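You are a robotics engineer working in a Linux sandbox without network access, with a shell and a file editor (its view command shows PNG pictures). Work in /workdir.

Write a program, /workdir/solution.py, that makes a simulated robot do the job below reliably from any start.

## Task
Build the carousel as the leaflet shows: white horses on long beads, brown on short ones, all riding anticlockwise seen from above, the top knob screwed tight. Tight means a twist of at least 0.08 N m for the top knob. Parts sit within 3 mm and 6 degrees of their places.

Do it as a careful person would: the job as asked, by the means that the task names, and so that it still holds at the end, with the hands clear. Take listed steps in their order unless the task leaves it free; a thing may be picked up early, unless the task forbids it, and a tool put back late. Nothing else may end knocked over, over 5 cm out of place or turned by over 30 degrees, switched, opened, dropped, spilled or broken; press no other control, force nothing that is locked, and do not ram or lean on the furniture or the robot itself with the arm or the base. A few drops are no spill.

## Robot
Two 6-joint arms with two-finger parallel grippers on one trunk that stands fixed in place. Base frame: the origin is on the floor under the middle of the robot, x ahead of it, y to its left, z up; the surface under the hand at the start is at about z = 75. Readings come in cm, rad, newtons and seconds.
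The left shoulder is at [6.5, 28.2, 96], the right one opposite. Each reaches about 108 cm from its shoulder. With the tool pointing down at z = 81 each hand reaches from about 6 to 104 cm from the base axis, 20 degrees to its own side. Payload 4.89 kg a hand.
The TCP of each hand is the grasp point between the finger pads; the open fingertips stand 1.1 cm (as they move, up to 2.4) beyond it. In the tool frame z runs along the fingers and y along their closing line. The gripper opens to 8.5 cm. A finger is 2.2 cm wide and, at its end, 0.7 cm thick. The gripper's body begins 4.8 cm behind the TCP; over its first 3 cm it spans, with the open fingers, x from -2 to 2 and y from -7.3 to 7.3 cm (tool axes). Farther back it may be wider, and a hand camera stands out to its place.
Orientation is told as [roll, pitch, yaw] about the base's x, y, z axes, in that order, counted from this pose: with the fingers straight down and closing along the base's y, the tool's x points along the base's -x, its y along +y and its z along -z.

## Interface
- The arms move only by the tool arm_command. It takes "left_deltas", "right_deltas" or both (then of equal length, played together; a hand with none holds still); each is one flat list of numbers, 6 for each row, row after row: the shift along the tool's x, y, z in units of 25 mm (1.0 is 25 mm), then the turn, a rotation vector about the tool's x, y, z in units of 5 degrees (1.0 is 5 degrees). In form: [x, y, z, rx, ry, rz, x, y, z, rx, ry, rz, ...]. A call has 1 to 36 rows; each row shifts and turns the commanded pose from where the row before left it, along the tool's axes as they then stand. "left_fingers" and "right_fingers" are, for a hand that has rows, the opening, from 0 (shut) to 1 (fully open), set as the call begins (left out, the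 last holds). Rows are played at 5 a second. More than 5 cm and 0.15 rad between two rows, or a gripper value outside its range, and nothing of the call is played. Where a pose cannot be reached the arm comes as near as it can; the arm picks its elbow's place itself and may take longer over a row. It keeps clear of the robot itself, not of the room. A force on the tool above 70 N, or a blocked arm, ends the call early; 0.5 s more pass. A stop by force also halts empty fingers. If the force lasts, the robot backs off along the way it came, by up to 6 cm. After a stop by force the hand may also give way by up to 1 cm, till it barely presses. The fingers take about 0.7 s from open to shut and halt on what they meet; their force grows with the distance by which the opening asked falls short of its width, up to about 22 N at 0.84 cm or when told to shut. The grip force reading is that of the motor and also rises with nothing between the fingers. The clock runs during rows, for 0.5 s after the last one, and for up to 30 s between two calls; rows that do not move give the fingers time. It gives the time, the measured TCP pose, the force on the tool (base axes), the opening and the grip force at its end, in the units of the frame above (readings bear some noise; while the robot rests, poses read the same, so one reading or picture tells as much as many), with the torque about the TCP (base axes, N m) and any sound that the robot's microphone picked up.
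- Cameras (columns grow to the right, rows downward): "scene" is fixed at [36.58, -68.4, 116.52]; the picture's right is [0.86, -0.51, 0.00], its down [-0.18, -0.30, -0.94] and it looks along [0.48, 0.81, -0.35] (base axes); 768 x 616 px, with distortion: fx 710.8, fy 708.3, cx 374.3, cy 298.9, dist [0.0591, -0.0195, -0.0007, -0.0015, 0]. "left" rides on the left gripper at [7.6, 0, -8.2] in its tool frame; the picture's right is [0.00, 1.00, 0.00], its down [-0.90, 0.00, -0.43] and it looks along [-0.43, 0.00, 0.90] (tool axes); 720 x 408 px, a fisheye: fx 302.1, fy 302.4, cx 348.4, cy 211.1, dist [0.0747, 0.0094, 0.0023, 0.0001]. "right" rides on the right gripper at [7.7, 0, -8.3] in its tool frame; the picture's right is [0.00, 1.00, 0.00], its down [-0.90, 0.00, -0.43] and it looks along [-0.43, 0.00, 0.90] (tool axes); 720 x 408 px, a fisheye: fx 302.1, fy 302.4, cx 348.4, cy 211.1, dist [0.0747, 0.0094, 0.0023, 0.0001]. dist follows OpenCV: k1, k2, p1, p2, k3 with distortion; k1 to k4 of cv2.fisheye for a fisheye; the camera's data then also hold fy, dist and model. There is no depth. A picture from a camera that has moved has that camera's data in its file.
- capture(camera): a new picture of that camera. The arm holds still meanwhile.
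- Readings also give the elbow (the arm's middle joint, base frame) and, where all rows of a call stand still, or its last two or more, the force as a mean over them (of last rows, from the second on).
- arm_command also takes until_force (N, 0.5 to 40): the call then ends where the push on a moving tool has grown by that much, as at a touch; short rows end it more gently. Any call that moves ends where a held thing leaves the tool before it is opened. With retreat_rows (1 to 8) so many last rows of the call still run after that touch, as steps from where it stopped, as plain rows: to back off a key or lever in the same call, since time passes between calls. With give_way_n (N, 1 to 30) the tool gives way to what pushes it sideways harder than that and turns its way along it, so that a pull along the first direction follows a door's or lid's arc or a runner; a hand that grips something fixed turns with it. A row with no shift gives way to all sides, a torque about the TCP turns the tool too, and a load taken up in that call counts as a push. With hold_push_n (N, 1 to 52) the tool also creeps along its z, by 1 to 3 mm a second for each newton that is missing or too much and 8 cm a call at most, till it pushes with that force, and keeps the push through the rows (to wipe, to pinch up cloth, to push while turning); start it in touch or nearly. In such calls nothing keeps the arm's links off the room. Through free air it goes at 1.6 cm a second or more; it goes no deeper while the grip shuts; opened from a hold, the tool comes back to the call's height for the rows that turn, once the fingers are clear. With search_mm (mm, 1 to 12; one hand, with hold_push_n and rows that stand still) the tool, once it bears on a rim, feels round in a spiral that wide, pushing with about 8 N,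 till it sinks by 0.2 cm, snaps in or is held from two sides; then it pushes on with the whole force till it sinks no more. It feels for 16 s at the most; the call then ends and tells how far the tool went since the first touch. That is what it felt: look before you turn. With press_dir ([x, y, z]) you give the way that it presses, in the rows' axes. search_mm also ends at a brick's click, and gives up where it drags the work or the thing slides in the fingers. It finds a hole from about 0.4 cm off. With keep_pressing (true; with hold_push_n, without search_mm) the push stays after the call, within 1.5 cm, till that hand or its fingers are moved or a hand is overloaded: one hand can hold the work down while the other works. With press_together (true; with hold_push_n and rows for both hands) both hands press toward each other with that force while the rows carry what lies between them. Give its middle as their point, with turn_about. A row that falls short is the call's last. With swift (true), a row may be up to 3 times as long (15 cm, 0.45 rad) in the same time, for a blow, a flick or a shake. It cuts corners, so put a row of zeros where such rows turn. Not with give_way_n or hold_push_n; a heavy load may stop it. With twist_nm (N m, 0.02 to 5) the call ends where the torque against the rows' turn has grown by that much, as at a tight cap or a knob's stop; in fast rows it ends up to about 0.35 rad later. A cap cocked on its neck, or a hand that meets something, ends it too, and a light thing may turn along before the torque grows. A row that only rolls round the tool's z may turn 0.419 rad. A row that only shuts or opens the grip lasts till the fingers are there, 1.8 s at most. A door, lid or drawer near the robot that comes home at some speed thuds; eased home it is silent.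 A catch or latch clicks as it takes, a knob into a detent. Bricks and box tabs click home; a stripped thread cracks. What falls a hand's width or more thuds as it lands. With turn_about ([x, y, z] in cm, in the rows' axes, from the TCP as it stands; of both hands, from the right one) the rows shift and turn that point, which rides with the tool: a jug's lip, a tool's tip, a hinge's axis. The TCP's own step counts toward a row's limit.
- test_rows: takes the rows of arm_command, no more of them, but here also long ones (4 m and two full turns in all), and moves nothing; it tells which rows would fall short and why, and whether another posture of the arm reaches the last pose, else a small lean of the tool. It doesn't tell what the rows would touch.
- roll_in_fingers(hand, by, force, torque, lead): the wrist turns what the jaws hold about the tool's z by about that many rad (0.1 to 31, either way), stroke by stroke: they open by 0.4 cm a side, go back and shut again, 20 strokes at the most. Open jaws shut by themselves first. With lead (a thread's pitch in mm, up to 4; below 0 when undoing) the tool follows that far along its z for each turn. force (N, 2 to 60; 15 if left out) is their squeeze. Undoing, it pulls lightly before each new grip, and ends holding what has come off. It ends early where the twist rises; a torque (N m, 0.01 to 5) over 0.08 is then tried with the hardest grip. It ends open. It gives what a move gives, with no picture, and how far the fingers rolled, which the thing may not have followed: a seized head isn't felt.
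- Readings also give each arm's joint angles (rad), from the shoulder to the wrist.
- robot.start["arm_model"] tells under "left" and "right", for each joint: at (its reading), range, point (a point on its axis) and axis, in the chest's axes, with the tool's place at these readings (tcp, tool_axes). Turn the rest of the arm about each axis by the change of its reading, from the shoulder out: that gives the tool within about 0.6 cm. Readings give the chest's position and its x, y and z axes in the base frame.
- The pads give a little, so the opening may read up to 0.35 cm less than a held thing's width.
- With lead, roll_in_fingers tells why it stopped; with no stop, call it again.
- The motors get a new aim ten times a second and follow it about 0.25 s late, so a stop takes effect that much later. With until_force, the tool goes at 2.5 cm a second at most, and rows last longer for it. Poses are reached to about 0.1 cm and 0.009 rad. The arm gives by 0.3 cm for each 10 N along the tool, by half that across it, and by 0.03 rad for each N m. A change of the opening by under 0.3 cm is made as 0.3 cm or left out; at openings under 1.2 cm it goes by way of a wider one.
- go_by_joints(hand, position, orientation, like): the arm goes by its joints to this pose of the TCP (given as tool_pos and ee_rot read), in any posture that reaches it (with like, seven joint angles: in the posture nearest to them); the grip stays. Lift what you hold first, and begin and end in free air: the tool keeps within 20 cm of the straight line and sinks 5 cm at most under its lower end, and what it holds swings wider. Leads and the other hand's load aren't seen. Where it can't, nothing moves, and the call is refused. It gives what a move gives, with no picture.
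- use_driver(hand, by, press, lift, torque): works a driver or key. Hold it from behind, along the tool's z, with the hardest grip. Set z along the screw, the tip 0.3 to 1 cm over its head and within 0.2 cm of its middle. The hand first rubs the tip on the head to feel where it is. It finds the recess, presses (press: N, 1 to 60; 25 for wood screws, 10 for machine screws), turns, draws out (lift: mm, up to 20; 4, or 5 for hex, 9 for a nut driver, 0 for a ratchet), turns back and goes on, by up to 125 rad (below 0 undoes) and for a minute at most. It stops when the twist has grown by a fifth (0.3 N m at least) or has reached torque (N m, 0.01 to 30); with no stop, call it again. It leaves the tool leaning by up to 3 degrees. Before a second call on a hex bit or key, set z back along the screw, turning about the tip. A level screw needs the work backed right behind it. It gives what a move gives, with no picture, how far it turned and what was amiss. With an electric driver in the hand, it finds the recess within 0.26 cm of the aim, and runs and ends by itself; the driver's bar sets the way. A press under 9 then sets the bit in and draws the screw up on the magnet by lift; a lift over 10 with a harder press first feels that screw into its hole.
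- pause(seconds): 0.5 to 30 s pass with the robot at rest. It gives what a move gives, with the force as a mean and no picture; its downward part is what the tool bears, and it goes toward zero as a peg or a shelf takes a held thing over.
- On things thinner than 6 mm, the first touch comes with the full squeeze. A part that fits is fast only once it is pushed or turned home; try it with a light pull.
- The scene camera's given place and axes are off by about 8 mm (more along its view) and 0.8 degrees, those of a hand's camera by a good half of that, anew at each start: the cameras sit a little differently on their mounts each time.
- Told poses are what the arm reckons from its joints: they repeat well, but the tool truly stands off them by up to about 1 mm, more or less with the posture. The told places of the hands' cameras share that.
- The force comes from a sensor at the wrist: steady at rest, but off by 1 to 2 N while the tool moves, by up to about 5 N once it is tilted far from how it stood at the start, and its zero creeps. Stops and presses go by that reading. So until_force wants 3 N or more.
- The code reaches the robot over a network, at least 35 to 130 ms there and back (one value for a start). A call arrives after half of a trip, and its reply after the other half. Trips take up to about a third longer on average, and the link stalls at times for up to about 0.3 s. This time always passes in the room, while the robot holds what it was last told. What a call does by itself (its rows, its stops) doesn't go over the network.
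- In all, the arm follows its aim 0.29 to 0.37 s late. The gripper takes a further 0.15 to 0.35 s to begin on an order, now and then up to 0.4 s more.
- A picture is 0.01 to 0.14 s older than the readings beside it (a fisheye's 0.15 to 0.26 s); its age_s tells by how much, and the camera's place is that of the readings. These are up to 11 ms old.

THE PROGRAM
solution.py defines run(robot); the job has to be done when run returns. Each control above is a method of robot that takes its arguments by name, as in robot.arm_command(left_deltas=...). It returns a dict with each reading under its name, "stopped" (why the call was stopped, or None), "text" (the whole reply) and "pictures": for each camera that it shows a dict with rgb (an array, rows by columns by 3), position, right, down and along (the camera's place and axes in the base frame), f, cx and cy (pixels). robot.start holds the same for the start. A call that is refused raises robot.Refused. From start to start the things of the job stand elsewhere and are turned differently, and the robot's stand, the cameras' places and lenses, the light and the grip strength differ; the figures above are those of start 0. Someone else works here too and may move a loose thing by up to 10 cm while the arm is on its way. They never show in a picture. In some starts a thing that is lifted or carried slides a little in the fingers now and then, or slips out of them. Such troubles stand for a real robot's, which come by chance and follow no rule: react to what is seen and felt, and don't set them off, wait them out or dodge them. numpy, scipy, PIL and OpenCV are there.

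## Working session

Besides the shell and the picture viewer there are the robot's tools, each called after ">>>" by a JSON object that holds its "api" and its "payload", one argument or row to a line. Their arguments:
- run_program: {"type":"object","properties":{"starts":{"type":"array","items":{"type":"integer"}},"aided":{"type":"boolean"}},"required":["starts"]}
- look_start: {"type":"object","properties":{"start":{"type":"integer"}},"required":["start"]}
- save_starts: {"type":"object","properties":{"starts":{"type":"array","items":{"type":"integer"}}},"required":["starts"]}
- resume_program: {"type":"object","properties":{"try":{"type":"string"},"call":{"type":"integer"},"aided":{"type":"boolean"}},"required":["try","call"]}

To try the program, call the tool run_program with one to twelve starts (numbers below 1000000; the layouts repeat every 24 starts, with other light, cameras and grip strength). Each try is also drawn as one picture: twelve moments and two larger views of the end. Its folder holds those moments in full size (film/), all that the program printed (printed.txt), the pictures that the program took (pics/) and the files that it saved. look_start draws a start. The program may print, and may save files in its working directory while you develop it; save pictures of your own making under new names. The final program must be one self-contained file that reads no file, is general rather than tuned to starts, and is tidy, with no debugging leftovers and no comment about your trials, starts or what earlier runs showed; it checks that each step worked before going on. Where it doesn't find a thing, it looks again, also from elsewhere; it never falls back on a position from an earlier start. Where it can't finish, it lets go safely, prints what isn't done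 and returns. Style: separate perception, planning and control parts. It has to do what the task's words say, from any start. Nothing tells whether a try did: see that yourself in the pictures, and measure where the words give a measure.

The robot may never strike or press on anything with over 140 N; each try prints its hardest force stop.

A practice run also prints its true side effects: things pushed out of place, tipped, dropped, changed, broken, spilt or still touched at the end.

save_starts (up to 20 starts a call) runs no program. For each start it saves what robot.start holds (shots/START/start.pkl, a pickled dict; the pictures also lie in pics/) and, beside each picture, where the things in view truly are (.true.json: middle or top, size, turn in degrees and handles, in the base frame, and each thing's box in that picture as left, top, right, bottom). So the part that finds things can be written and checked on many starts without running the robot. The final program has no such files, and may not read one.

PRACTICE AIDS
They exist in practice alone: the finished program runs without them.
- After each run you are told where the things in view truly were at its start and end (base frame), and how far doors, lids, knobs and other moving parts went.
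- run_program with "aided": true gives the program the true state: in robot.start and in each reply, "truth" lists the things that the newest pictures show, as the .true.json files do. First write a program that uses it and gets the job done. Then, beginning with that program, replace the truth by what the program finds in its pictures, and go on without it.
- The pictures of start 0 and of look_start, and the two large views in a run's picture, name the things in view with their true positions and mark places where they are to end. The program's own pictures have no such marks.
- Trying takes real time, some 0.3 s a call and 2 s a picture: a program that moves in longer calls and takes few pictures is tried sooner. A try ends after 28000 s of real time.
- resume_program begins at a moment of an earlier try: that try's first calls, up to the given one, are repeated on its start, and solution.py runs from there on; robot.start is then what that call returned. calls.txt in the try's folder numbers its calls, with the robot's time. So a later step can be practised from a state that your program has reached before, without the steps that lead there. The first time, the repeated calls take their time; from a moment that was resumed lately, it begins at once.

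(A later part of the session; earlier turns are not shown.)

```bash
cd /workdir; grep "TROUBLE\|FETCH\|DRAG\|ROUND\|HEADING\|TWIST\|leeway\|Traceback\|RIGHT\|STRAIGHT\|^TRUE" runs/021_start82/log.txt | cut -c1-170 | awk '/^TRUE/{l=$0; next} {if(l)print l; l=""; print} END{print l}'
```

```text
TRUE deck 91 [85.  -5.5] |P-0-0/t0 H+1  |P+0+1/t0 H-6  |P+0-1/t0 H+2  |P-0-0/t0 H+0  
ROUND 4 [-0.03  0.05  0.03  0.02  0.02 -0.02 -0.01 -0.02] [2.47 1.03 2.01 4.79]
HEADING 3 ('left', (-45, 55), np.float64(0.42173724324743506))
   STRAIGHTEN -5.543591569083098
TRUE deck 91 [85.  -5.5] |P-0-0/t0 H+1  |P-2+1/t3 H+0  |P+0-1/t1 H+2  |P-0-0/t0 H+0  
ROUND 4 [-0.07  0.07  0.02  0.03 -0.01 -0.02  0.02 -0.43] [2.44 0.98 1.9  0.46]
RIGHT 3 right (36, 45) cost 1.1 [ 0.02 -0.43  0.  ]
TRUE deck 91 [85.  -5.5] |P-0-0/t0 H+1  |P-1+1/t1 H-1  |P+0-1/t1 H+2  |P-0-0/t0 H+0  
ROUND 4 [-0.1   0.11 -0.01  0.02  0.03 -0.02  0.13 -0.09] [2.15 0.64 1.94 0.9 ]
FETCH canopy [ 86.53 -33.04  78.09] right (-24, 30) w 2.8 open 4.3 cost 0.5 [-1.06  0.47  4.35]
TRUE deck 91 [85.  -5.5] |P+0-1/t0 H+1  |P-1-1/t1 H-1  |P+0-1/t0 H+2  |P-0-0/t0 H+0  
FETCH knob [ 73.96 -36.54  77.8 ] right (168, 30) w 2.8 open 4.3 cost 0.3 [ 1.14 -0.24  4.35]
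TRUE deck 83 [85.  -5.5] |P+1-1/t0 H+1  |P-1-1/t0 H-1  |P+0-0/t0 H+2  |P+0-0/t0 H+0  
   TWIST [-0.07 -0.05  0.    0.   -0.02 -0.02] [-0.08 -0.08 -0.06 -0.07 -0.09 -0.09] 0.06833333333333333
TRUE deck 83 [85.  -5.5] |P+0-1/t0 H+1  |P-1-0/t1 H-1  |P+0-0/t0 H+2  |P+0-0/t0 H+0  
   TWIST [-0.03 -0.04 -0.08 -0.1  -0.06 -0.08] [-0.08 -0.1  -0.09 -0.08 -0.08 -0.1 ] 0.008333333333333331
TRUE deck 73 [85.1 -5.6] |P+0+0/t0 H+1  |P-0-0/t0 H-1  |P+1-1/t0 H+2  |P-1+0/t0 H+0  
   TWIST [0.1  0.1  0.06 0.02 0.03 0.03] [-0.03 -0.04 -0.04 -0.04 -0.04 -0.03] 0.07166666666666668
TRUE deck 72 [85.1 -5.5] |P-1-0/t0 H+1  |P-1-0/t0 H-1  |P+0-1/t0 H+2  |P-1-0/t0 H+0  
   TWIST [0.1  0.06 0.18 0.13 0.19 0.1 ] [-0.1  -0.11 -0.11 -0.11 -0.13 -0.12] 0.2633333333333333
```

```bash
cd /workdir && ls && ls runs && cat build.py && wc -l src/*.py
```

```text
build.py
dev
pics
runs
shots
solution.py
src
src_old1
src_old2
src_old3
src_old4
start0
tr.py
v
003_start0
004_start0
004_start11
004_start14
004_start20
004_start22
004_start7
005_start0
006_start0
007_start0
008_start0
009_start0
010_start0
011_start0
012_start25
012_start31
012_start35
012_start38
012_start42
012_start43
012_start44
012_start46
013_start12
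013_start15
013_start3
013_start6
014_start11
014_start13
014_start18
014_start2
014_start20
014_start22
014_start7
014_start8
015_start49
015_start55
015_start68
015_start70
016_start49
017_start49
018_start50
018_start59
018_start61
018_start62
018_start65
018_start67
018_start69
018_start71
019_start71
020_start72
020_start75
020_start76
020_start77
020_start80
020_start81
020_start82
020_start84
020_start87
020_start88
020_start90
020_start95
021_start82
import glob,sys
files=sorted(glob.glob('/workdir/src/[0-9]*.py'))
def text(upto='99',extra=()):
    return ('\n\n\n'.join(open(f).read().strip('\n') for f in [f for f in files if f.split('/')[-1][:2]<=upto]+list(extra))+'\n')
def final():
    import re
    t='\n'.join(l for l in text().split('\n') if not l.endswith('# DEV'))
    t=t.replace(', np.sqrt(np.diag(doubt)) * spread)',')')
    return re.sub(r'\n{4,}','\n\n\n',t)
if __name__=='__main__':
    upto=sys.argv[1] if len(sys.argv)>1 else '99'
    open('/workdir/solution.py','w').write(final() if upto=='final' else text(upto,sys.argv[2:]))
    open('/workdir/dev/lib.py','w').write(text())
    12 src/00_head.py
   203 src/10_geometry.py
   279 src/20_kit.py
   150 src/30_camera.py
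   150 src/35_fit.py
   141 src/40_find.py
   125 src/45_close.py
   251 src/50_planning.py
   292 src/55_steps.py
   106 src/60_control.py
   182 src/65_builder.py
   350 src/70_job.py
  2241 total
```

```bash
cd /workdir && grep -n "TWIST" -B6 -A3 runs/021_start82/log.txt | cut -c1-220 | head -150
```

```text
337-      .215 r t 1519.1 n 2 [85.   -5.47 96.56] e [-0.01  0.02 -0.01] F [-0.2 -0.7  0. ] 0.0 w 2.76 hold_push,press_dir  
338-TRUE deck 83 [85.  -5.5] |P+0-0/t0 H+2  |P-1-0/t1 H-1  |P+0-0/t0 H+2  |P+0-0/t0 H+0  
339-      .217 r t 1521.2 n 2 [84.99 -5.51 96.57] e [-0.01 -0.04  0.01] F [1.  1.1 2.1] -0.02 w 2.76 hold_push,press_dir  
340-TRUE deck 83 [85.  -5.5] |P+1-1/t0 H+1  |P-1-0/t1 H-1  |P+0-0/t0 H+2  |P+0-0/t0 H+0  
341-      .219 r t 1523.7 n 1 [84.96 -5.53 96.47] e [-0.03 -0.02 -0.1 ] F [ 0.8 -0.1 -1. ] -0.08 w 4.32 right_fin  
342-TRUE deck 83 [85.  -5.5] |P+1-1/t0 H+1  |P-1-1/t0 H-1  |P+0-0/t0 H+2  |P+0-0/t0 H+0  
343:   TWIST [-0.07 -0.05  0.    0.   -0.02 -0.02] [-0.08 -0.08 -0.06 -0.07 -0.09 -0.09] 0.06833333333333333
344-      .226 r t 1531.0 n 1 [84.96 -5.53 96.47] e [-0.03 -0.02 -0.08] F [ 0.8 -0.1 -1. ] -0.07 w 4.32 right_fin  
345-      .227 r t 1532.3 n 3 [85.1  -5.51 96.51] e [ 0.12  0.02 -0.11] F [0.1 0.  0.3] -0.1 w 4.32   
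346-      .228 r t 1533.2 n 1 [84.94 -5.54 96.63] e [ 0.04 -0.   -0.07] F [ 0.9  0.5 -0.6] -0.13 w 4.32   
--
349-      .230 r t 1537.0 n 4 [84.87 -5.55 96.67] e [-0.04 -0.02 -0.01] F [2.3 0.9 5.3] -0.03 w 2.76 hold_push,press_dir  
350-TRUE deck 83 [85.  -5.5] |P-1-1/t0 H+1  |P-1-0/t1 H-1  |P+0-0/t0 H+2  |P+0-0/t0 H+0  
351-      .232 r t 1539.2 n 2 [84.9  -5.53 96.65] e [ 0.03  0.02 -0.02] F [0.2 1.3 2.9] -0.08 w 2.76 hold_push,press_dir  
352-TRUE deck 83 [85.  -5.5] |P+0-1/t0 H+1  |P-1-0/t1 H-1  |P+0-0/t0 H+2  |P+0-0/t0 H+0  
353-      .234 r t 1541.4 n 2 [84.9  -5.55 96.66] e [ 0.   -0.02  0.01] F [0.6 1.2 4. ] -0.06 w 2.76 hold_push,press_dir  
354-      .236 r t 1544.4 n 1 [84.9  -5.53 96.66] e [0.   0.02 0.  ] F [ 0.1 -0.2 -0.4] -0.09 w 4.32 right_fin  
355:   TWIST [-0.03 -0.04 -0.08 -0.1  -0.06 -0.08] [-0.08 -0.1  -0.09 -0.08 -0.08 -0.1 ] 0.008333333333333331
356-      .243 r t 1551.8 n 1 [84.9  -5.54 96.66] e [0.   0.01 0.  ] F [ 0.1 -0.1 -0.2] -0.1 w 4.32 right_fin  
357-      .244 r t 1554.9 n 12 [85.   -5.58 96.35] e [ 0.02 -0.05 -0.27] F [-0.9  0.2 -1.1] -0.11 w 4.32   
358-      .245 r t 1555.8 n 1 [84.94 -5.49 96.66] e [-0.04  0.02 -0.04] F [-0.6  0.1 -0.7] -0.11 w 4.32   
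--
538-      .349 r t 1728.2 n 4 [84.94 -5.52 96.4 ] e [0. 0. 0.] F [ 0.6 -1.6  2.1] 0.1 w 2.76 hold_push,press_dir  
539-TRUE deck 73 [85.1 -5.6] |P+0+0/t0 H+2  |P-0-0/t0 H-1  |P-0-0/t0 H+3  |P-1+0/t0 H+1  
540-      .351 r t 1730.5 n 2 [84.93 -5.52 96.4 ] e [-0.01 -0.    0.  ] F [ 0.9 -0.9  2.6] 0.06 w 2.76 hold_push,press_dir  
541-      .353 r t 1732.7 n 2 [84.92 -5.52 96.4 ] e [-0.01 -0.    0.  ] F [ 0.5 -0.5  2.6] 0.03 w 2.76 hold_push,press_dir  
542-TRUE deck 73 [85.1 -5.6] |P+0+0/t0 H+1  |P-0-0/t0 H-1  |P+1-1/t0 H+2  |P-1+0/t0 H+0  
543-      .355 r t 1735.1 n 1 [84.91 -5.52 96.36] e [-0.01  0.   -0.04] F [-0.5 -0.7  0.1] -0.04 w 4.32 right_fin  
544:   TWIST [0.1  0.1  0.06 0.02 0.03 0.03] [-0.03 -0.04 -0.04 -0.04 -0.04 -0.03] 0.07166666666666668
545-      .362 r t 1742.4 n 1 [84.91 -5.52 96.36] e [-0.01  0.   -0.03] F [-0.5 -0.8  0.2] -0.03 w 4.32 right_fin  
546-      .363 r t 1743.7 n 3 [84.98 -5.52 96.33] e [-0.    0.01 -0.06] F [ 0.5  0.1 -0.1] -0.1 w 4.32   
547-      .364 r t 1745.7 n 1 [84.97 -5.51 96.35] e [-0.01  0.01 -0.02] F [ 0.2  0.  -0.1] -0.1 w 2.76 right_fin  
--
549-TRUE deck 73 [85.1 -5.5] |P-0-0/t0 H+1  |P-1+0/t0 H-1  |P+1-1/t0 H+2  |P-0-0/t0 H+0  
550-      .367 r t 1749.5 n 2 [84.96 -5.5  96.31] e [-0.02 -0.   -0.01] F [ 0.2 -1.   4.8] 0.18 w 2.76 hold_push,press_dir  
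551-TRUE deck 73 [85.  -5.5] |P+0-2/t0 H+1  |P-1-1/t0 H-1  |P-0-0/t0 H+2  |P-0-0/t0 H+0  
552-      .369 r t 1751.7 n 2 [85.   -5.48 96.31] e [0.04 0.02 0.  ] F [ 0.  -0.7  3.9] 0.19 w 2.71 hold_push,press_dir  
553-TRUE deck 72 [85.1 -5.5] |P-1-0/t0 H+1  |P-1-0/t0 H-1  |P+0-1/t0 H+2  |P-1-0/t0 H+0  
554-      .371 r t 1754.5 n 1 [85.   -5.48 96.31] e [0. 0. 0.] F [ 0.2  0.5 -0.4] -0.12 w 4.32 right_fin  
555:   TWIST [0.1  0.06 0.18 0.13 0.19 0.1 ] [-0.1  -0.11 -0.11 -0.11 -0.13 -0.12] 0.2633333333333333
556-      .378 r t 1762.1 n 2 [ 84.98  -5.5  100.03] e [-0.02 -0.02 -0.28] F [ 0.8  0.1 -0.2] -0.12 w 4.32   
557-      .379 l t 1763.3 n 1 [ 52.95  38.95 108.04] e [-0.02 -0.02  0.01] F [-0.2 -3.2  2. ] 0.24 w 3.53 left_fing  
558-      .380 r t 1769.0 n 25 [ 52.89 -38.85 107.85] e [-0.11  0.15 -0.15] F [ 0.2 -0.1 -0.5] -0.07 w 4.32   
```

```bash
cd /workdir && cat src/70_job.py
```

```text
# =============================================================================
# CONTROL: the leaflet's steps
# =============================================================================

ENTRY_GAP, LEAN_TOLERANCE = 0.25, 0.33
HEADING_TOLERANCE, HEADING_LIMIT = np.radians([2.5, 4.2])
KNOB_GRIP, KNOB_OPENING, KNOB_TRAVEL, KNOB_STEP, TIGHT = 2.9, 4.3, 0.65, 0.3, 0.095


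class Builder(Workshop):
    """Puts the carousel together."""

    def turn_deck(self, angle):
        while abs(angle) > 0.06:
            drag = plan_drag(self.world, angle)
            if drag is None:
                raise Trouble("no pole can be reached to turn the deck")
            log("DRAG", drag.socket, drag.grasp.side, angles(drag.grasp.tool), np.degrees([drag.angle, angle]), drag.follow, f"cost {drag.grasp.cost:.1f}")  # DEV
            hand, before = self.reach_for(drag.grasp), self.world.socket(drag.socket)
            if measure_deck(self.world, hand.look()) is None:
                raise Mislaid("the deck isn't as it was left")
            now = self.world.socket(drag.socket)
            self.grip(hand, shifted(drag.grasp.tool, origin(now) - origin(before)), drag.grasp)
            turn = drag.angle - bearing(axis(inverse(before) @ now, 0))
            steps = np.linspace(0, turn, 2 + int(abs(turn) / 0.07))[1:]
            blocked = hand.follow(drag_poses(self.world, drag.socket, hand.aim, steps, drag.follow), until_force=8)
            pole = apply(hand.pose, [UP * (fingertip(hand.width) - drag.grasp.pinch.depth)])[0]
            hand.release(drag.grasp.opening)
            self.world.move_carousel(turn=wrap(bearing(pole - self.world.centre) - bearing(axis(now, 0))))
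            hand.shift(way_out(self.world, hand.side, hand.aim, drag.grasp.opening)[1], 1.2)
            if blocked:
                raise Mislaid("the deck doesn't turn freely")
            angle -= drag.angle

    def line_up(self, hand, socket):
        """See the held part and its entry in one picture; gives the drop and the entry."""
        kind = hand.load.thing.kind
        for attempt in range(4):
            drop = self.choose_drop(hand, *seats_for(self.world, kind, socket))
            places = standoffs(shifted(drop.tool, drop.rise * UP), kind)
            places = places[clearances(self.world, hand.side, places, *self.shape_of(hand)).min(1) > 0.15]
            if not len(places):
                break
            log("LINE UP", kind.name, socket, angles(drop.tool), f"cost {drop.cost:.1f} open {drop.opening:.1f}", drop.way, len(places))  # DEV
            self.travel(hand, places[attempt // 2 % len(places)])
            view = hand.look()
            steady = self.check_load(hand, view)
            entry = measure_entry(self.world, view, kind, socket)
            if entry is None and attempt >= 2:
                entry = origin(self.world.seat(kind, socket)) + (MATINGS[kind].entry - MATINGS[kind].seat) * UP
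            if steady and entry is not None:
                return drop, entry
        raise Mislaid(f"the {kind.name} can't be lined up")

    def thread(self, hand, tool, entry, attempt):
        """Feel for the entry from this pose over it; tells whether the part went in."""
        mating = MATINGS[hand.load.thing.kind]
        mouth = apply(hand.load.in_hand, [mating.mouth * UP])[0]
        for offset in dither(tool, attempt):
            hand.move(shifted(tool, offset), 0.6)
            hand.trim(shifted(tool, offset), mouth)
            hand.shift(-(ENTRY_GAP + mating.lead) * UP, 0.12, until_force=4)
            depth = entry[2] - apply(hand.pose, [mouth])[0, 2]
            log("   peck", offset, f"depth {depth:.2f}", apply(hand.pose, [mouth])[0] - entry)  # DEV
            if depth > mating.lead - 0.3:
                return True
            hand.shift(UP * (tool[2, 3] - hand.aim[2, 3]))
        return False

    def slide_home(self, hand, home):
        """Lower a threaded part to its seat, easing it sideways where it binds; tells whether it got there."""
        if hand.pose[2, 3] < home[2, 3] + 0.15:
            return True
        for _ in range(4):
            free = hand.read("force")
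            if not hand.move(shifted(home, 0.3 * UP), 0.5, until_force=5):
                hand.trim(shifted(home, 0.3 * UP), within=0.06)
                hand.lower(home)
            log("   home", origin(hand.pose) - origin(home))  # DEV
            if hand.pose[2, 3] < home[2, 3] + 0.3:
                return True
            ease = 0.07 * unit((hand.read("force") - free) * (1, 1, 0))
            home = shifted(home, ease)
            hand.shift(0.3 * UP + ease)
        return False

    def put_on(self, hand, socket):
        """Bring the held part to its seat, let go of it and see that it is there."""
        load, kind = hand.load, hand.load.thing.kind
        mating = MATINGS[kind]
        for attempt in range(4):
            drop, entry = self.line_up(hand, socket)
            seat = self.world.seat(kind, socket)
            home = holding_upright(drop.tool, load.in_hand, kind, seat)
            hover = shifted(home, entry + HOVER * UP - origin(seat))
            self.travel(hand, hover)
            if self.thread(hand, shifted(hover, (ENTRY_GAP - HOVER - mating.mouth) * UP), entry, attempt) and self.slide_home(hand, home):
                break
            hand.move(hover, 1.0)
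        else:
            raise Trouble(f"the {kind.name} doesn't go on")
        self.let_go(hand, drop)
        load.thing.pose = home @ load.in_hand
        self.world.mount(load.thing, socket)
        if not self.is_seated(hand, load.thing, Grasp(hand.side, load.pinch, home, drop.opening, drop.cost, drop.way), socket):
            self.world.unmount(load.thing, socket)
            self.survey()
            if kind not in self.missing():
                raise Trouble(f"the {kind.name} didn't stay on")
            self.world.things.append(load.thing)
            self.world.mount(load.thing, socket)

    def is_seated(self, hand, thing, grasp, socket):
        """Look at a part that should be home, from farther off if need be, and turn a horse that heads askew."""
        hold, backed = inverse(thing.pose) @ grasp.tool, False
        for _ in range(4):
            view = hand.look()
            if socket is not None or thing.kind is DECK:
                measure_deck(self.world, view, doubt=0.08)
            askew = measure_seated(self.world, [view], thing)
            if askew is None:
                if backed:
                    return False
                backed = True
                self.travel(hand, shifted(hand.aim, 3 * unit(UP - axis(hand.aim, 2))))
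            elif abs(askew) < HEADING_TOLERANCE:
                break
            else:
                log("   STRAIGHTEN", np.degrees(askew))  # DEV
                self.grip(hand, turned(thing.pose, origin(thing.pose), about(UP, askew)) @ hold, grasp)
                hand.follow(circling(hand.aim, origin(thing.pose), -askew))
                self.let_go(hand, grasp)
        return True

    def make_room(self, kind):
        """Move a part of this kind, or one that stands by it, to where it is easy to take."""
        things = self.world.of(kind)
        plans = [plan_staging(self.world, thing, self.shunned) for thing in things if kind not in (POLE, DECK, CANOPY)]
        plan = min(filter(None, plans), key=lambda entry: entry.cost, default=None)
        plan = plan or next(filter(None, (plan_staging(self.world, thing, self.shunned) for thing in neighbours(self.world, things))), None)
        if plan is None:
            self.shunned.clear()
            raise Mislaid(f"no {kind.name} can be taken")
        self.set_aside(self.fetch(plan))

    def persist(self, step, tries):
        """Repeat a step till it tells that it is done, tidying up after each trouble."""
        last = None
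        for _ in range(tries):
            try:
                if step():
                    return
            except Trouble as trouble:
                log("TROUBLE", type(trouble).__name__, trouble)  # DEV
                last = trouble
                if not self.empty_hands() or isinstance(trouble, Mislaid):
                    self.survey()
        raise Trouble(str(last or "a step makes no headway"))

    def clear_the_way(self):
        def step():
            plan = plan_clearing(self.world, self.shunned)
            if plan:
                self.set_aside(self.fetch(plan))
            return plan is None
        with contextlib.suppress(Trouble):
            self.persist(step, 10)

    def install(self, kind, socket=None):
        def step():
            if not self.world.of(kind):
                raise Mislaid(f"no {kind.name} is to be seen")
            plan = plan_mating(self.world, kind, socket, self.shunned)
            if plan is None:
                self.make_room(kind)
            elif plan.turn:
                self.turn_deck(plan.turn)
            else:
                self.put_on(self.fetch(plan), socket)
            return len(self.world.of(kind, loose=False)) > count
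        count = len(self.world.of(kind, loose=False))
        self.persist(lambda: len(self.world.of(kind, loose=False)) > count or step(), 12)

    def fill_sockets(self, level):
        """Give each socket its pole, its bead or its horse, while the deck is turned on anticlockwise."""
        order, self.world.turn_to_come = plan_round(self.world)
        for socket in order:
            self.install(STACKS[socket][level], socket)

    def finish_turn(self):
        """Bring the deck near the angle that the horses' headings were set for."""
        with contextlib.suppress(Trouble):
            self.persist(lambda: abs(self.world.turn_to_come) < 0.85 or self.turn_deck(self.world.turn_to_come), 3)
        self.world.turn_to_come = 0.0

    def look_round(self):
        """Pictures from beside each pole, brought into line with one another by the deck."""
        views = []
        for socket in range(len(SOCKETS)):
            plan, before = plan_righting(self.world, socket), self.world.centre
            view = plan and self.reach_for(*plan).look()
            if view and measure_deck(self.world, view) is not None:
                for other in views:
                    other.camera = shifted(other.camera, self.world.centre - before)
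                views.append(view)
        return views

    def right_pole(self, socket, lean):
        """Take a pole, whose top is off by lean, by that top and set it upright."""
        plan, before = plan_righting(self.world, socket), origin(self.world.socket(socket))
        if plan is None:
            return
        grasp, hand = plan[0], self.reach_for(*plan)
        measure_deck(self.world, hand.look())
        log("RIGHT", socket, grasp.side, angles(grasp.tool), f"cost {grasp.cost:.1f}", lean)  # DEV
        upright = shifted(grasp.tool, origin(self.world.socket(socket)) - before)
        pivot = origin(self.world.seat(POLE, socket)) + POLE_PIVOT * UP
        leaning = turned(upright, pivot, swing_between(UP, lean + (POLE.height - POLE_PIVOT) * UP))
        self.travel(hand, shifted(leaning, grasp.way))
        self.grip(hand, leaning, grasp)
        hand.move(upright, 0.15)
        hand.trim(upright, within=0.08)
        self.let_go(hand, grasp)

    def right_horse(self, socket):
        """Correct a horse's heading; to reach one at the back, the deck is turned there and back."""
        horse = self.world.stacks[socket][-1]
        if plan_heading(self.world, horse) is None:
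            self.turn_deck(min(turn_to_front(self.world, socket, WORK_BEARINGS), key=abs))
        grasp = plan_heading(self.world, horse)
        log("HEADING", socket, grasp and (grasp.side, angles(grasp.tool), grasp.cost))  # DEV
        if grasp:
            self.is_seated(self.reach_for(grasp), horse, grasp, socket)

    def true_up(self):
        """Check all poles and horses, and correct those that are out of true; tells whether none was."""
        self.finish_turn()
        views, leans, headings = self.look_round(), {}, {}
        for socket, (*_, horse) in enumerate(self.world.stacks):
            horse.pose, top = self.world.seat(horse.kind, socket), measure_pole(self.world, views, socket)
            leans[socket] = 0 * UP if top is None else (top - origin(horse.pose)) * (1, 1, 0)
            headings[socket] = abs(measure_seated(self.world, views, horse) or 0.0)
        log("ROUND", len(views), np.array(list(leans.values()))[:, :2].ravel(), np.degrees(list(headings.values())))  # DEV
        leaning = [socket for socket in leans if np.linalg.norm(leans[socket]) > LEAN_TOLERANCE]
        for socket in leaning:
            self.right_pole(socket, leans[socket])
        worst = max(headings, key=headings.get)
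        if headings[worst] > HEADING_LIMIT:
            self.right_horse(worst)
        return not leaning and headings[worst] <= HEADING_LIMIT

    def mount_horses(self):
        self.fill_sockets(2)
        with contextlib.suppress(Trouble):
            self.persist(self.true_up, 7)
        self.finish_turn()

    def twist(self, hand, angle, press, step=0.1, **options):
        """Turn the gripped knob, pressing it lightly down."""
        down = (hand.aim[:3, :3].T @ -UP).tolist()
        return hand.follow(circling(hand.aim, self.world.centre, angle, step), hold_push_n=press, press_dir=down, **options)

    def grip_knob(self, hand, tool, push=2.0):
        """Swing the open fingers round the knob to a pose and shut them; gives what a push will read as."""
        hand.release(KNOB_OPENING)
        swing = wrap(bearing(axis(tool, 2)) - bearing(axis(hand.aim, 2)))
        hand.follow(turned(tool, self.world.centre, about(UP, np.linspace(-swing, 0, 2 + int(abs(swing) / 0.13)))))
        hand.trim(tool, within=0.1)
        press = float(np.clip(hand.read("force")[2], -1.0, 4.0)) + push
        if not hand.pinch(KNOB.pinches[0].width):
            raise Trouble("the knob isn't on the spindle")
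        return press

    def holding_twist(self, hand, tool, push):
        """How hard the knob resists a slow turn: the torque under load less that with open fingers."""
        press, loaded, free = self.grip_knob(hand, tool, push), [], []
        for angle in (-0.1, -0.04, -0.04):
            self.twist(hand, angle, press, 0.03)
            loaded.append(hand.read("torque")[2])
            hand.rest()
            loaded.append(hand.read("torque")[2])
        hand.release(KNOB_OPENING)
        for _ in range(6):
            hand.rest()
            free.append(hand.read("torque")[2])
        log("   TWIST", np.array(loaded), np.array(free), np.mean(loaded[2:]) - np.mean(free))  # DEV
        return np.mean(loaded[2:]) - np.mean(free)

    def is_tight(self, hand, tool):
        """Test the knob; if the answer is close, once more with a firmer push, which holds the base better."""
        twist = self.holding_twist(hand, tool, 2.0)
        return twist > 1.5 * TIGHT or twist > 0.7 * TIGHT and self.holding_twist(hand, tool, 5.0) > TIGHT

    def screw_knob(self):
        """Turn the knob clockwise till it is tight, in short steps, since from then on the whole carousel turns along."""
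        top = self.world.seat(KNOB)[2, 3] + KNOB_GRIP
        side, first, last = plan_strokes(self.world, top)
        hand = self.reach_for(Grasp(side, KNOB.pinches[0], knob_tool(self.world, first, top), KNOB_OPENING, 0.0, 4 * UP))
        measure_spindle(self.world, hand.look())
        hand.move(knob_tool(self.world, first, top), 0.5, until_force=6)
        height, usual = top, [[] for _ in np.arange(last, first, KNOB_STEP)]
        for _ in range(int(12 * 2 * np.pi / (first - last))):
            press, before = self.grip_knob(hand, knob_tool(self.world, first, height)), hand.pose[2, 3]
            for readings in usual:
                stopped = self.twist(hand, (last - first) / len(usual), press, twist_nm=0.2)
                torque = hand.read("torque")[2]
                resists = stopped or len(readings) > 0 and torque > np.median(readings) + 0.08
                if resists:
                    break
                readings.append(torque)
            height = np.clip(height + hand.pose[2, 3] - before, top - KNOB_TRAVEL, top)
            log("   stroke", f"height {height:.2f} press {press:.1f}", [float(r[-1]) for r in usual if r], resists)  # DEV
            if resists and self.is_tight(hand, knob_tool(self.world, (first + last) / 2, height)):
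                hand.shift(4 * UP)
                return
        raise Trouble("the knob doesn't come tight")

    def steps(self):
        """The leaflet's steps in their order, each with its name."""
        return [("finding the parts", self.survey),
                ("the deck", lambda: (self.clear_the_way(), self.install(DECK))),
                ("the column", lambda: (self.clear_the_way(), self.install(COLUMN))),
                ("the poles", lambda: self.fill_sockets(0)),
                ("the beads", lambda: self.fill_sockets(1)),
                ("the horses", self.mount_horses),
                ("the canopy", lambda: self.install(CANOPY)),
                ("the top knob", lambda: self.install(KNOB)),
                ("screwing the knob tight", self.screw_knob)]

    def stand_clear(self):
        self.empty_hands()
        for hand in self.hands.values() if self.world else ():
            if hand.width < KNOB_OPENING - 1:
                hand.release(hand.width + 1.2)
            self.park(hand)


def run(robot):
    builder = Builder(robot)
    steps = builder.steps()
    attach(builder, robot)  # DEV
    try:
        while steps:
            steps[0][1]()
            steps.pop(0)
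            note_world(builder)  # DEV
        print("The carousel is built and its knob is tight.")
    except (Trouble, robot.Refused) as trouble:
        print(f"Stopped: {trouble}. Not done: {', '.join(name for name, _ in steps)}.")
    builder.stand_clear()
```

```bash
cd /workdir && cat src/00_head.py src/60_control.py src/65_builder.py
```

```text
"""Build the toy carousel with two arms and their hand cameras. Lengths are in cm, angles in rad."""

import contextlib
import functools
import itertools
from dataclasses import dataclass, field

import cv2
import numpy as np
from scipy import ndimage
from scipy.optimize import least_squares
from scipy.spatial.transform import Rotation
# =============================================================================
# CONTROL: one arm's moves
# =============================================================================

class Trouble(Exception):
    """A step did not go as planned."""


class Mislaid(Trouble):
    """Things on the table may no longer be where they were seen."""


@dataclass
class Load:
    thing: Thing
    pinch: Pinch
    in_hand: np.ndarray
    width: float


class Hand:
    """Drives one arm, and keeps track of its commanded pose (the aim) and of what it holds."""

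    def __init__(self, robot, side):
        self.robot, self.side, self.reading = robot, side, robot.start
        self.aim, self.load, self.mount = self.pose, None, None

    def read(self, name):
        return np.array(self.reading[f"{self.side}_{name}"])

    @property
    def pose(self):
        return frame(self.read("tool_pos"), Rotation.from_euler("xyz", self.read("ee_rot")).as_matrix() @ TOOL_DOWN)

    @property
    def width(self):
        return float(self.read("grip_width"))

    def follow(self, poses, opening=None, **options):
        """Play the poses as rows; tells why the arm stopped early, or None."""
        poses = np.concatenate([[self.aim], poses])
        steps = inverse(poses[:-1]) @ poses[1:]
        rows = np.c_[origin(steps) / 2.5, np.degrees(rotation_vector(steps[:, :3, :3])) / 5]
        if opening is not None:
            options[f"{self.side}_fingers"] = float(np.clip(opening / FULL_OPENING, 0, 1))
        for first in range(0, len(rows), 36):
            self.reading = self.robot.arm_command(**{f"{self.side}_deltas": rows[first:first + 36].ravel().tolist()}, **options)
            if self.reading["stopped"]:
                break
        short = np.linalg.norm(origin(self.pose) - origin(poses[-1])) > 0.7
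        show(self, poses, options)  # DEV
        stopped = self.reading["stopped"] or ("fell short" if short else None)
        drift = 1.0 if stopped or "hold_push_n" in options else min(0.7, 0.15 + 0.05 * np.abs(rows).sum())
        self.aim = between(poses[-1], self.pose, drift)
        if self.load:
            self.feel_load(doubtful=stopped and "until_force" not in options)
        return stopped

    def feel_load(self, doubtful):
        """Keep the held part's pose up to date, and notice when it is gone."""
        load, self.load = self.load, None
        if doubtful or self.width < load.width - 0.35:
            self.set_opening(0)
            if self.width < 0.35:
                raise Mislaid(f"the {load.thing.kind.name} slipped out of the fingers")
        load.thing.pose, load.width, self.load = self.pose @ load.in_hand, self.width, load

    def move(self, goal, step=2.0, **options):
        return self.follow(straight(self.aim, goal, step), **options)

    def shift(self, offset, step=2.0, **options):
        return self.move(shifted(self.aim, offset), step, **options)

    def trim(self, goal, point=(0, 0, 0), within=0.04):
        """Take out the arm's tracking error at a point that rides with the tool."""
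        for _ in range(3):
            error = (apply(goal, [point]) - apply(self.pose, [point]))[0]
            if np.linalg.norm(error * (1, 1, 0.5)) < within:
                break
            self.shift(error)

    def lower(self, goal, force=5):
        """Go down to a pose and a little beyond it, slowly at the end, till something pushes back."""
        near = shifted(goal, UP * min(0.5, self.aim[2, 3] - goal[2, 3]))
        self.follow(np.concatenate([straight(self.aim, near, 0.5), straight(near, shifted(goal, -0.2 * UP), 0.12)]), until_force=force)

    def set_opening(self, opening):
        self.follow([self.aim], opening)

    def pinch(self, width):
        """Shut the fingers; tells whether they hold something of this width."""
        self.set_opening(0)
        return abs(self.width - width + 0.05) < 0.4 + 0.04 * width

    def release(self, opening):
        self.load = None
        self.set_opening(opening)

    def rest(self):
        self.reading = self.robot.pause(seconds=0.5)

    def look(self):
        self.rest()
        picture = self.robot.capture(camera=self.side)["pictures"][self.side]
        keep(self, picture)  # DEV
        return View(picture, self.pose, self.width, np.eye(4) if self.mount is None else self.mount)
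# =============================================================================
# CONTROL: looking over the table, and moving parts about on it
# =============================================================================

class Workshop:
    """Both hands and the world that they work in."""

    def __init__(self, robot):
        self.hands = {side: Hand(robot, side) for side in SIDES}
        self.world, self.shunned, self.doubted = None, [], []

    def missing(self):
        return [kind for kind in LOOSE_KINDS if sum(thing.kind is kind for thing in self.world.things) < kind.count]

    def tour(self, hand, vary):
        """Pictures from one hand's survey stations; the first tour also finds how its camera sits."""
        views = []
        for pose in survey_stations(hand.side, vary):
            hand.follow(swinging(hand.side, hand.aim, pose), FULL_OPENING)
            views.append(hand.look())
        hand.follow(swinging(hand.side, hand.aim, station(hand.side, *PARKED)))
        if hand.mount is None:
            hand.mount = find_mount(views)
            for view in views:
                view.camera = view.told @ hand.mount
        return views

    def survey(self):
        """Find everything on the table anew, from further places if something doesn't show."""
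        for hand in self.hands.values():
            if self.world:
                self.park(hand)
            else:
                hand.follow(swinging(hand.side, hand.aim, station(hand.side, *ASIDE)))
        views = []
        for _ in range(2):
            vary = bool(self.world or views)
            views += [view for hand in self.hands.values() for view in self.tour(hand, vary)]
            self.world = self.world or find_board(views)
            if self.world:
                find_leaflet(self.world, views)
                if self.world.of(DECK, loose=False):
                    find_deck_again(self.world, views)
                find_parts(self.world, views)
                note_world(self)  # DEV
                if not self.missing():
                    return
        if not self.world:
            raise Trouble("the base is not to be seen")

    def shape_of(self, hand, opening=0.0):
        """The balls that fill a hand and its load, and the things that they aren't to be tested against."""
        balls = gripper_balls(max(opening, hand.width))
        if not hand.load:
            return balls, []
        return np.vstack([balls, load_balls(hand.load.thing.kind, hand.load.in_hand)]), [hand.load.thing]

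    def travel(self, hand, goal, opening=None):
        route = find_route(self.world, hand.side, hand.aim, goal, *self.shape_of(hand, opening or 0.0))
        if route is None:
            raise Trouble("the arm has no free way")
        if hand.follow(route, opening):
            raise Mislaid("the arm was stopped on its way")

    def park(self, hand):
        goal = station(hand.side, *PARKED)
        for _ in range(4):
            if np.linalg.norm(origin(hand.aim) - origin(goal)) < 1:
                return
            try:
                self.travel(hand, goal)
            except Trouble:
                hand.shift(5 * unit(UP - axis(hand.aim, 2)), until_force=12)

    def reach_for(self, grasp, place=None):
        """With the other hand out of the way, bring a hand to a place, or to the start of a grasp's way in."""
        for hand in self.hands.values():
            if hand.side != grasp.side:
                self.park(hand)
        hand = self.hands[grasp.side]
        self.travel(hand, shifted(grasp.tool, grasp.way) if place is None else place, grasp.opening)
        return hand

    def grip(self, hand, tool, grasp):
        """Go in along a grasp's way and shut the fingers; backs out if they meet anything else."""
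        outside = shifted(tool, grasp.way)
        hand.move(outside)
        blocked = hand.move(tool, 0.5, until_force=5)
        if not blocked:
            hand.trim(tool, within=0.08)
            if hand.pinch(grasp.pinch.width):
                return
        hand.release(grasp.opening)
        hand.move(outside)
        raise Mislaid("the fingers met something" if blocked else "the fingers didn't close on the part")

    def fetch(self, plan):
        """Pick up a plan's part, and give the hand that holds it."""
        thing, grasp = plan.thing, plan.grasp
        log("FETCH", thing.kind.name, thing.middle, grasp.side, angles(grasp.tool), f"w {grasp.pinch.width:.1f} open {grasp.opening:.1f} cost {grasp.cost:.1f}", grasp.way)  # DEV
        thing.pose = plan.pose
        self.shunned.append(grasp.tool)
        hand = self.reach_for(grasp)
        view = hand.look()
        pose = examine(self.world, thing, view)
        gone = [t for t in strayed(self.world, view, thing.middle) if all(np.linalg.norm(t.middle - p) > 1 for p in self.doubted)]
        self.doubted += [t.middle for t in gone]
        if pose is None or gone:
            raise Mislaid("a part is no longer where it was seen")
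        before, thing.pose = Thing(thing.kind, thing.pose), pose
        if np.linalg.norm(thing.middle - before.middle) > 0.6 or thing.kind.turn_between(pose, before.pose) > 0.2:
            raise Trouble("a part stands differently than it seemed")
        tool = pose @ inverse(before.pose) @ grasp.tool
        if thing.kind.round and thing.upright:
            tool = shifted(grasp.tool, thing.middle - before.middle)
        self.grip(hand, tool, grasp)
        self.shunned.pop()
        in_hand = inverse(hand.pose) @ pose
        hand.load = Load(thing, grasp.pinch, shifted(in_hand, -apply(in_hand, [grasp.pinch.centre])[0] * (0, 1, 0)), hand.width)
        hand.shift(LIFT * UP, 0.9)
        return hand

    def check_load(self, hand, view):
        """Measure the held part; tells whether it sits about as it was thought to."""
        load = hand.load
        in_hand = measure_held(view, load.thing.kind, load.pinch, load.in_hand)
        if in_hand is None:
            return False
        before, load.in_hand = Thing(load.thing.kind, view.tool @ load.in_hand), in_hand
        load.thing.pose = view.tool @ in_hand
        return (np.linalg.norm(load.thing.middle - before.middle) < 0.5
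                and angle_between(axis(load.thing.pose, 2), axis(before.pose, 2)) < 0.12)

    def choose_drop(self, hand, *destination):
        """How to set the held part on one of some seats; if need be with less room to spare than was planned."""
        load = hand.load
        for leeway in (0.0, 0.15, 0.3, 0.5):
            drops = find_drops(self.world, hand.side, load.thing, load.in_hand, load.width, *destination, leeway=leeway)
            if drops:
                log("   leeway", leeway) if leeway else None  # DEV
                return best_drop(hand.side, hand.aim, drops)[0]
        raise Trouble("the part can't be set down as it is held")

    def let_go(self, hand, drop):
        hand.release(drop.opening)
        hand.shift(drop.way, 1.2)

    def set_aside(self, hand):
        """Put the held part on a free place."""
        thing = hand.load.thing
        self.check_load(hand, hand.look())
        for _ in range(3):
            drop = self.choose_drop(hand, *spare_places(self.world, thing))
            log("ASIDE", thing.kind.name, origin(drop.part), angles(drop.tool), f"cost {drop.cost:.1f}")  # DEV
            self.travel(hand, shifted(drop.tool, drop.rise * UP))
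            if self.check_load(hand, hand.look()):
                break
        tool = holding_upright(drop.tool, hand.load.in_hand, thing.kind, drop.part)
        hand.move(shifted(tool, drop.rise * UP))
        hand.lower(tool, force=4)
        if hand.pose[2, 3] > max(tool[2, 3], drop.tool[2, 3]) + 0.6:
            hand.shift(LIFT * UP)
            raise Mislaid("something is on the free place")
        thing.pose = shifted(thing.pose, UP * (drop.part[2, 3] - thing.pose[2, 3]))
        thing.pose = frame(origin(thing.pose), (tool @ hand.load.in_hand)[:3, :3])
        self.let_go(hand, drop)

    def empty_hands(self):
        """Put down whatever is held: on a free place, or else straight below; tells whether its place is known."""
        known = True
        for hand in self.hands.values():
            for _ in range(2):
                with contextlib.suppress(Trouble):
                    if hand.load:
                        self.set_aside(hand)
            with contextlib.suppress(Trouble):
                if hand.load:
                    known = False
                    hand.shift(UP * (TABLE_TOP - hand.aim[2, 3]), 0.4, until_force=4)
                    hand.release(hand.width + 1.4)
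                    hand.shift(4.5 * UP)
        return known
```

```bash
cd /workdir && grep -n "stroke\|TWIST\|TRUE deck" runs/021_start82/log.txt | cut -c1-130 | awk '/TRUE deck/{d=$2" "$3" "$4" "$5; next} {print $0, " | ", d}' | head -80; ls runs/021_start82 | grep -v "^state" | head -30
```

```text
188:   stroke height 96.67 press 1.3 [-0.09, -0.11, -0.09, -0.09, -0.07, -0.08, -0.05, 0.0, 0.01] False  |  deck 89 [85.1 -5.6]
211:   stroke height 96.65 press 1.4 [-0.13, -0.12, -0.11, -0.12, -0.05, -0.05, -0.01, -0.01, 0.04] False  |  deck 88 [85. -5.6]
233:   stroke height 96.66 press 1.4 [-0.09, -0.06, -0.11, -0.05, -0.08, -0.08, -0.03, 0.03, 0.0] False  |  deck 87 [84.9 -5.5]
257:   stroke height 96.65 press 1.0 [-0.07, -0.12, -0.09, -0.06, -0.09, -0.04, -0.04, -0.05, -0.02] False  |  deck 85 [85.1 -5.4]
277:   stroke height 96.68 press 1.0 [-0.11, -0.05, -0.05, -0.04, -0.1, -0.02, -0.05, -0.02, 0.01] False  |  deck 84 [85.2 -5.5]
299:   stroke height 96.66 press 1.0 [-0.1, -0.1, -0.07, -0.07, -0.05, -0.05, -0.01, -0.01, 0.03] False  |  deck 85 [85.1 -5.6]
319:   stroke height 96.62 press 1.3 [-0.07, -0.07, -0.1, -0.1, -0.07, -0.06, -0.07, -0.01, 0.02] False  |  deck 84 [85. -5.5]
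329:   stroke height 96.62 press 1.0 [-0.09, -0.07, -0.1, -0.1, -0.07, -0.06, -0.07, -0.01, 0.02] True  |  deck 83 [85. -5.5]
343:   TWIST [-0.07 -0.05  0.    0.   -0.02 -0.02] [-0.08 -0.08 -0.06 -0.07 -0.09 -0.09] 0.06833333333333333  |  deck 83 [85. -5.5]
355:   TWIST [-0.03 -0.04 -0.08 -0.1  -0.06 -0.08] [-0.08 -0.1  -0.09 -0.08 -0.08 -0.1 ] 0.008333333333333331  |  deck 83 [85. -5.5]
373:   stroke height 96.58 press 1.3 [-0.08, -0.11, -0.1, -0.04, -0.08, -0.01, -0.06, -0.02, 0.04] False  |  deck 82 [85. -5.5]
395:   stroke height 96.58 press 1.0 [-0.09, -0.08, -0.12, -0.08, -0.07, -0.09, -0.01, -0.03, 0.01] False  |  deck 80 [85.1 -5.4]
416:   stroke height 96.60 press 1.1 [-0.06, -0.09, -0.12, -0.06, -0.01, -0.02, 0.01, 0.03, 0.04] False  |  deck 80 [85.2 -5.5]
437:   stroke height 96.54 press 1.0 [-0.09, -0.13, -0.08, -0.08, -0.02, -0.04, -0.03, -0.02, -0.02] False  |  deck 79 [85.1 -5.6]
460:   stroke height 96.52 press 1.1 [-0.17, -0.04, -0.08, -0.08, -0.09, -0.09, -0.06, -0.06, 0.03] False  |  deck 77 [85. -5.6]
480:   stroke height 96.48 press 1.2 [-0.09, -0.08, -0.09, -0.05, -0.07, -0.01, -0.05, -0.01, -0.06] False  |  deck 77 [85. -5.6]
499:   stroke height 96.46 press 1.0 [-0.12, -0.04, -0.07, -0.1, -0.04, -0.03, -0.04, -0.04, 0.04] False  |  deck 77 [84.9 -5.5]
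523:   stroke height 96.41 press 1.2 [-0.11, -0.09, -0.08, -0.07, -0.06, 0.0, -0.06, -0.01, 0.01] False  |  deck 75 [85.1 -5.5]
531:   stroke height 96.39 press 1.0 [-0.11, -0.09, -0.08, -0.07, -0.06, 0.0, -0.06, -0.01, 0.01] True  |  deck 74 [85. -5.5]
544:   TWIST [0.1  0.1  0.06 0.02 0.03 0.03] [-0.03 -0.04 -0.04 -0.04 -0.04 -0.03] 0.07166666666666668  |  deck 73 [85.1 -5.6]
555:   TWIST [0.1  0.06 0.18 0.13 0.19 0.1 ] [-0.1  -0.11 -0.11 -0.11 -0.13 -0.12] 0.2633333333333333  |  deck 72 [85.1 -5.5]
calls.txt
film
film.png
log.txt
looks
pics
printed.txt
solution.py
```

```bash
cd /workdir && cat dev/aid2.py
```

```text
import builtins, pickle, time, os, traceback
np.set_printoptions(precision=2,suppress=True,linewidth=200)
DEV={'looks':0,'calls':0}
KINDS={k.name:k for k in LOOSE_KINDS+[BASE,HOLDER,STOP,PEG,RAILS,LEAFLET]}
def log(*a):
    with open('log.txt','a') as f: builtins.print(*a,file=f)
def angles(tool):
    y=tool[:3,1]; az=bearing(np.cross(y,UP))+np.pi; a=np.array([np.cos(az),np.sin(az),0])
    if tool[:3,0]@a*np.abs(tool[2,2])<0: az+=np.pi; a=-a
    return int(round(np.degrees(wrap(az)))),int(round(np.degrees(np.arctan2(tool[:3,2]@a,-tool[2,2]))))
def show(h,poses,options):
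    L=h.reading; x=[l for l in L['text'].split('\n') if not l.startswith(('left','right','clock','chest','truth','stopped')) and l.strip()]
    log('      .%d'%DEV['calls'],h.side[0],'t',L['clock'],'n',len(poses)-1,h.read('tool_pos'),'e',origin(h.pose)-origin(poses[-1]),'F',h.read('force'),h.read('torque')[2],'w',h.width,','.join(k[:9] for k in options),(L['stopped'] or '')[:70],' | '.join(x)[:200])
def state(b):
    w=b.world
    S=dict(calls=DEV['calls'],mounts={s:h.mount for s,h in b.hands.items()},aims={s:h.aim for s,h in b.hands.items()})
    if w:
        S.update(board=w.board,things=[(t.kind.name,t.pose,t.loose) for t in w.things],carousel=[w.things.index(t) for t in w.carousel],stacks=[[w.things.index(t) for t in s] for s in w.stacks],
            loads={s:(w.things.index(h.load.thing),vars(h.load.pinch),h.load.in_hand,h.load.width) for s,h in b.hands.items() if h.load and h.load.thing in w.things})
    return S
def world_from(S):
    w=World(S['board']); w.things=[Thing(KINDS[n],p,l) for n,p,l in S['things']]; w.base=w.things[0]
    w.carousel=[w.things[i] for i in S['carousel']]; w.stacks=[[w.things[i] for i in s] for s in S['stacks']]
    return w
def keep(h,picture):
    d=dict(picture); d['rgb']=cv2.imencode('.png',np.asarray(d['rgb']))[1]; T=DEV.get('truth') or []
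    if isinstance(T,dict): T=T['things']
    d.update(side=h.side,tool=h.pose,width=h.width,state=state(DEV['b']),truth=T)
    os.makedirs('looks',exist_ok=True); pickle.dump(d,open('looks/%03d.pkl'%DEV['looks'],'wb'))
    tip=apply(h.pose,[(0,0,1.5)])[0]
    near=sorted(T,key=lambda t:np.linalg.norm(np.array(t['centre'])-tip))[:3] if h.mount is not None and tip[2]<100 else []
    log('   LOOK',DEV['looks'],'call',DEV['calls'],'cpu %.0f'%time.process_time(),'; '.join('%s %s y%d t%d z%.1f'%(t['name'].split()[-1],t['centre'],t['yaw'],t['tilt'],t['foot_top_z'][0]) for t in near)); DEV['looks']+=1
def note_world(b):
    w=b.world
    log('WORLD call',DEV['calls'],w.centre,'; '.join('%s %s%s'%(t.kind.name,t.middle.round(1),'' if t.upright else ' lying') for t in w.things if t.loose))
    pickle.dump(state(b),open('state_%04d.pkl'%DEV['calls'],'wb'))
def attach(b,robot):
    DEV['b']=b
    class Counting:
        start=robot.start
        def __getattr__(s,name):
            def call(**k):
                r=getattr(robot,name)(**k); DEV['calls']+=1
                if name=='capture': DEV['truth']=r.get('truth')
                return r
            return call
    for h in b.hands.values(): h.robot=Counting()
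_run=run
def run(robot):
    try: _run(robot)
    except Exception: log(traceback.format_exc()); print('CRASH')
```

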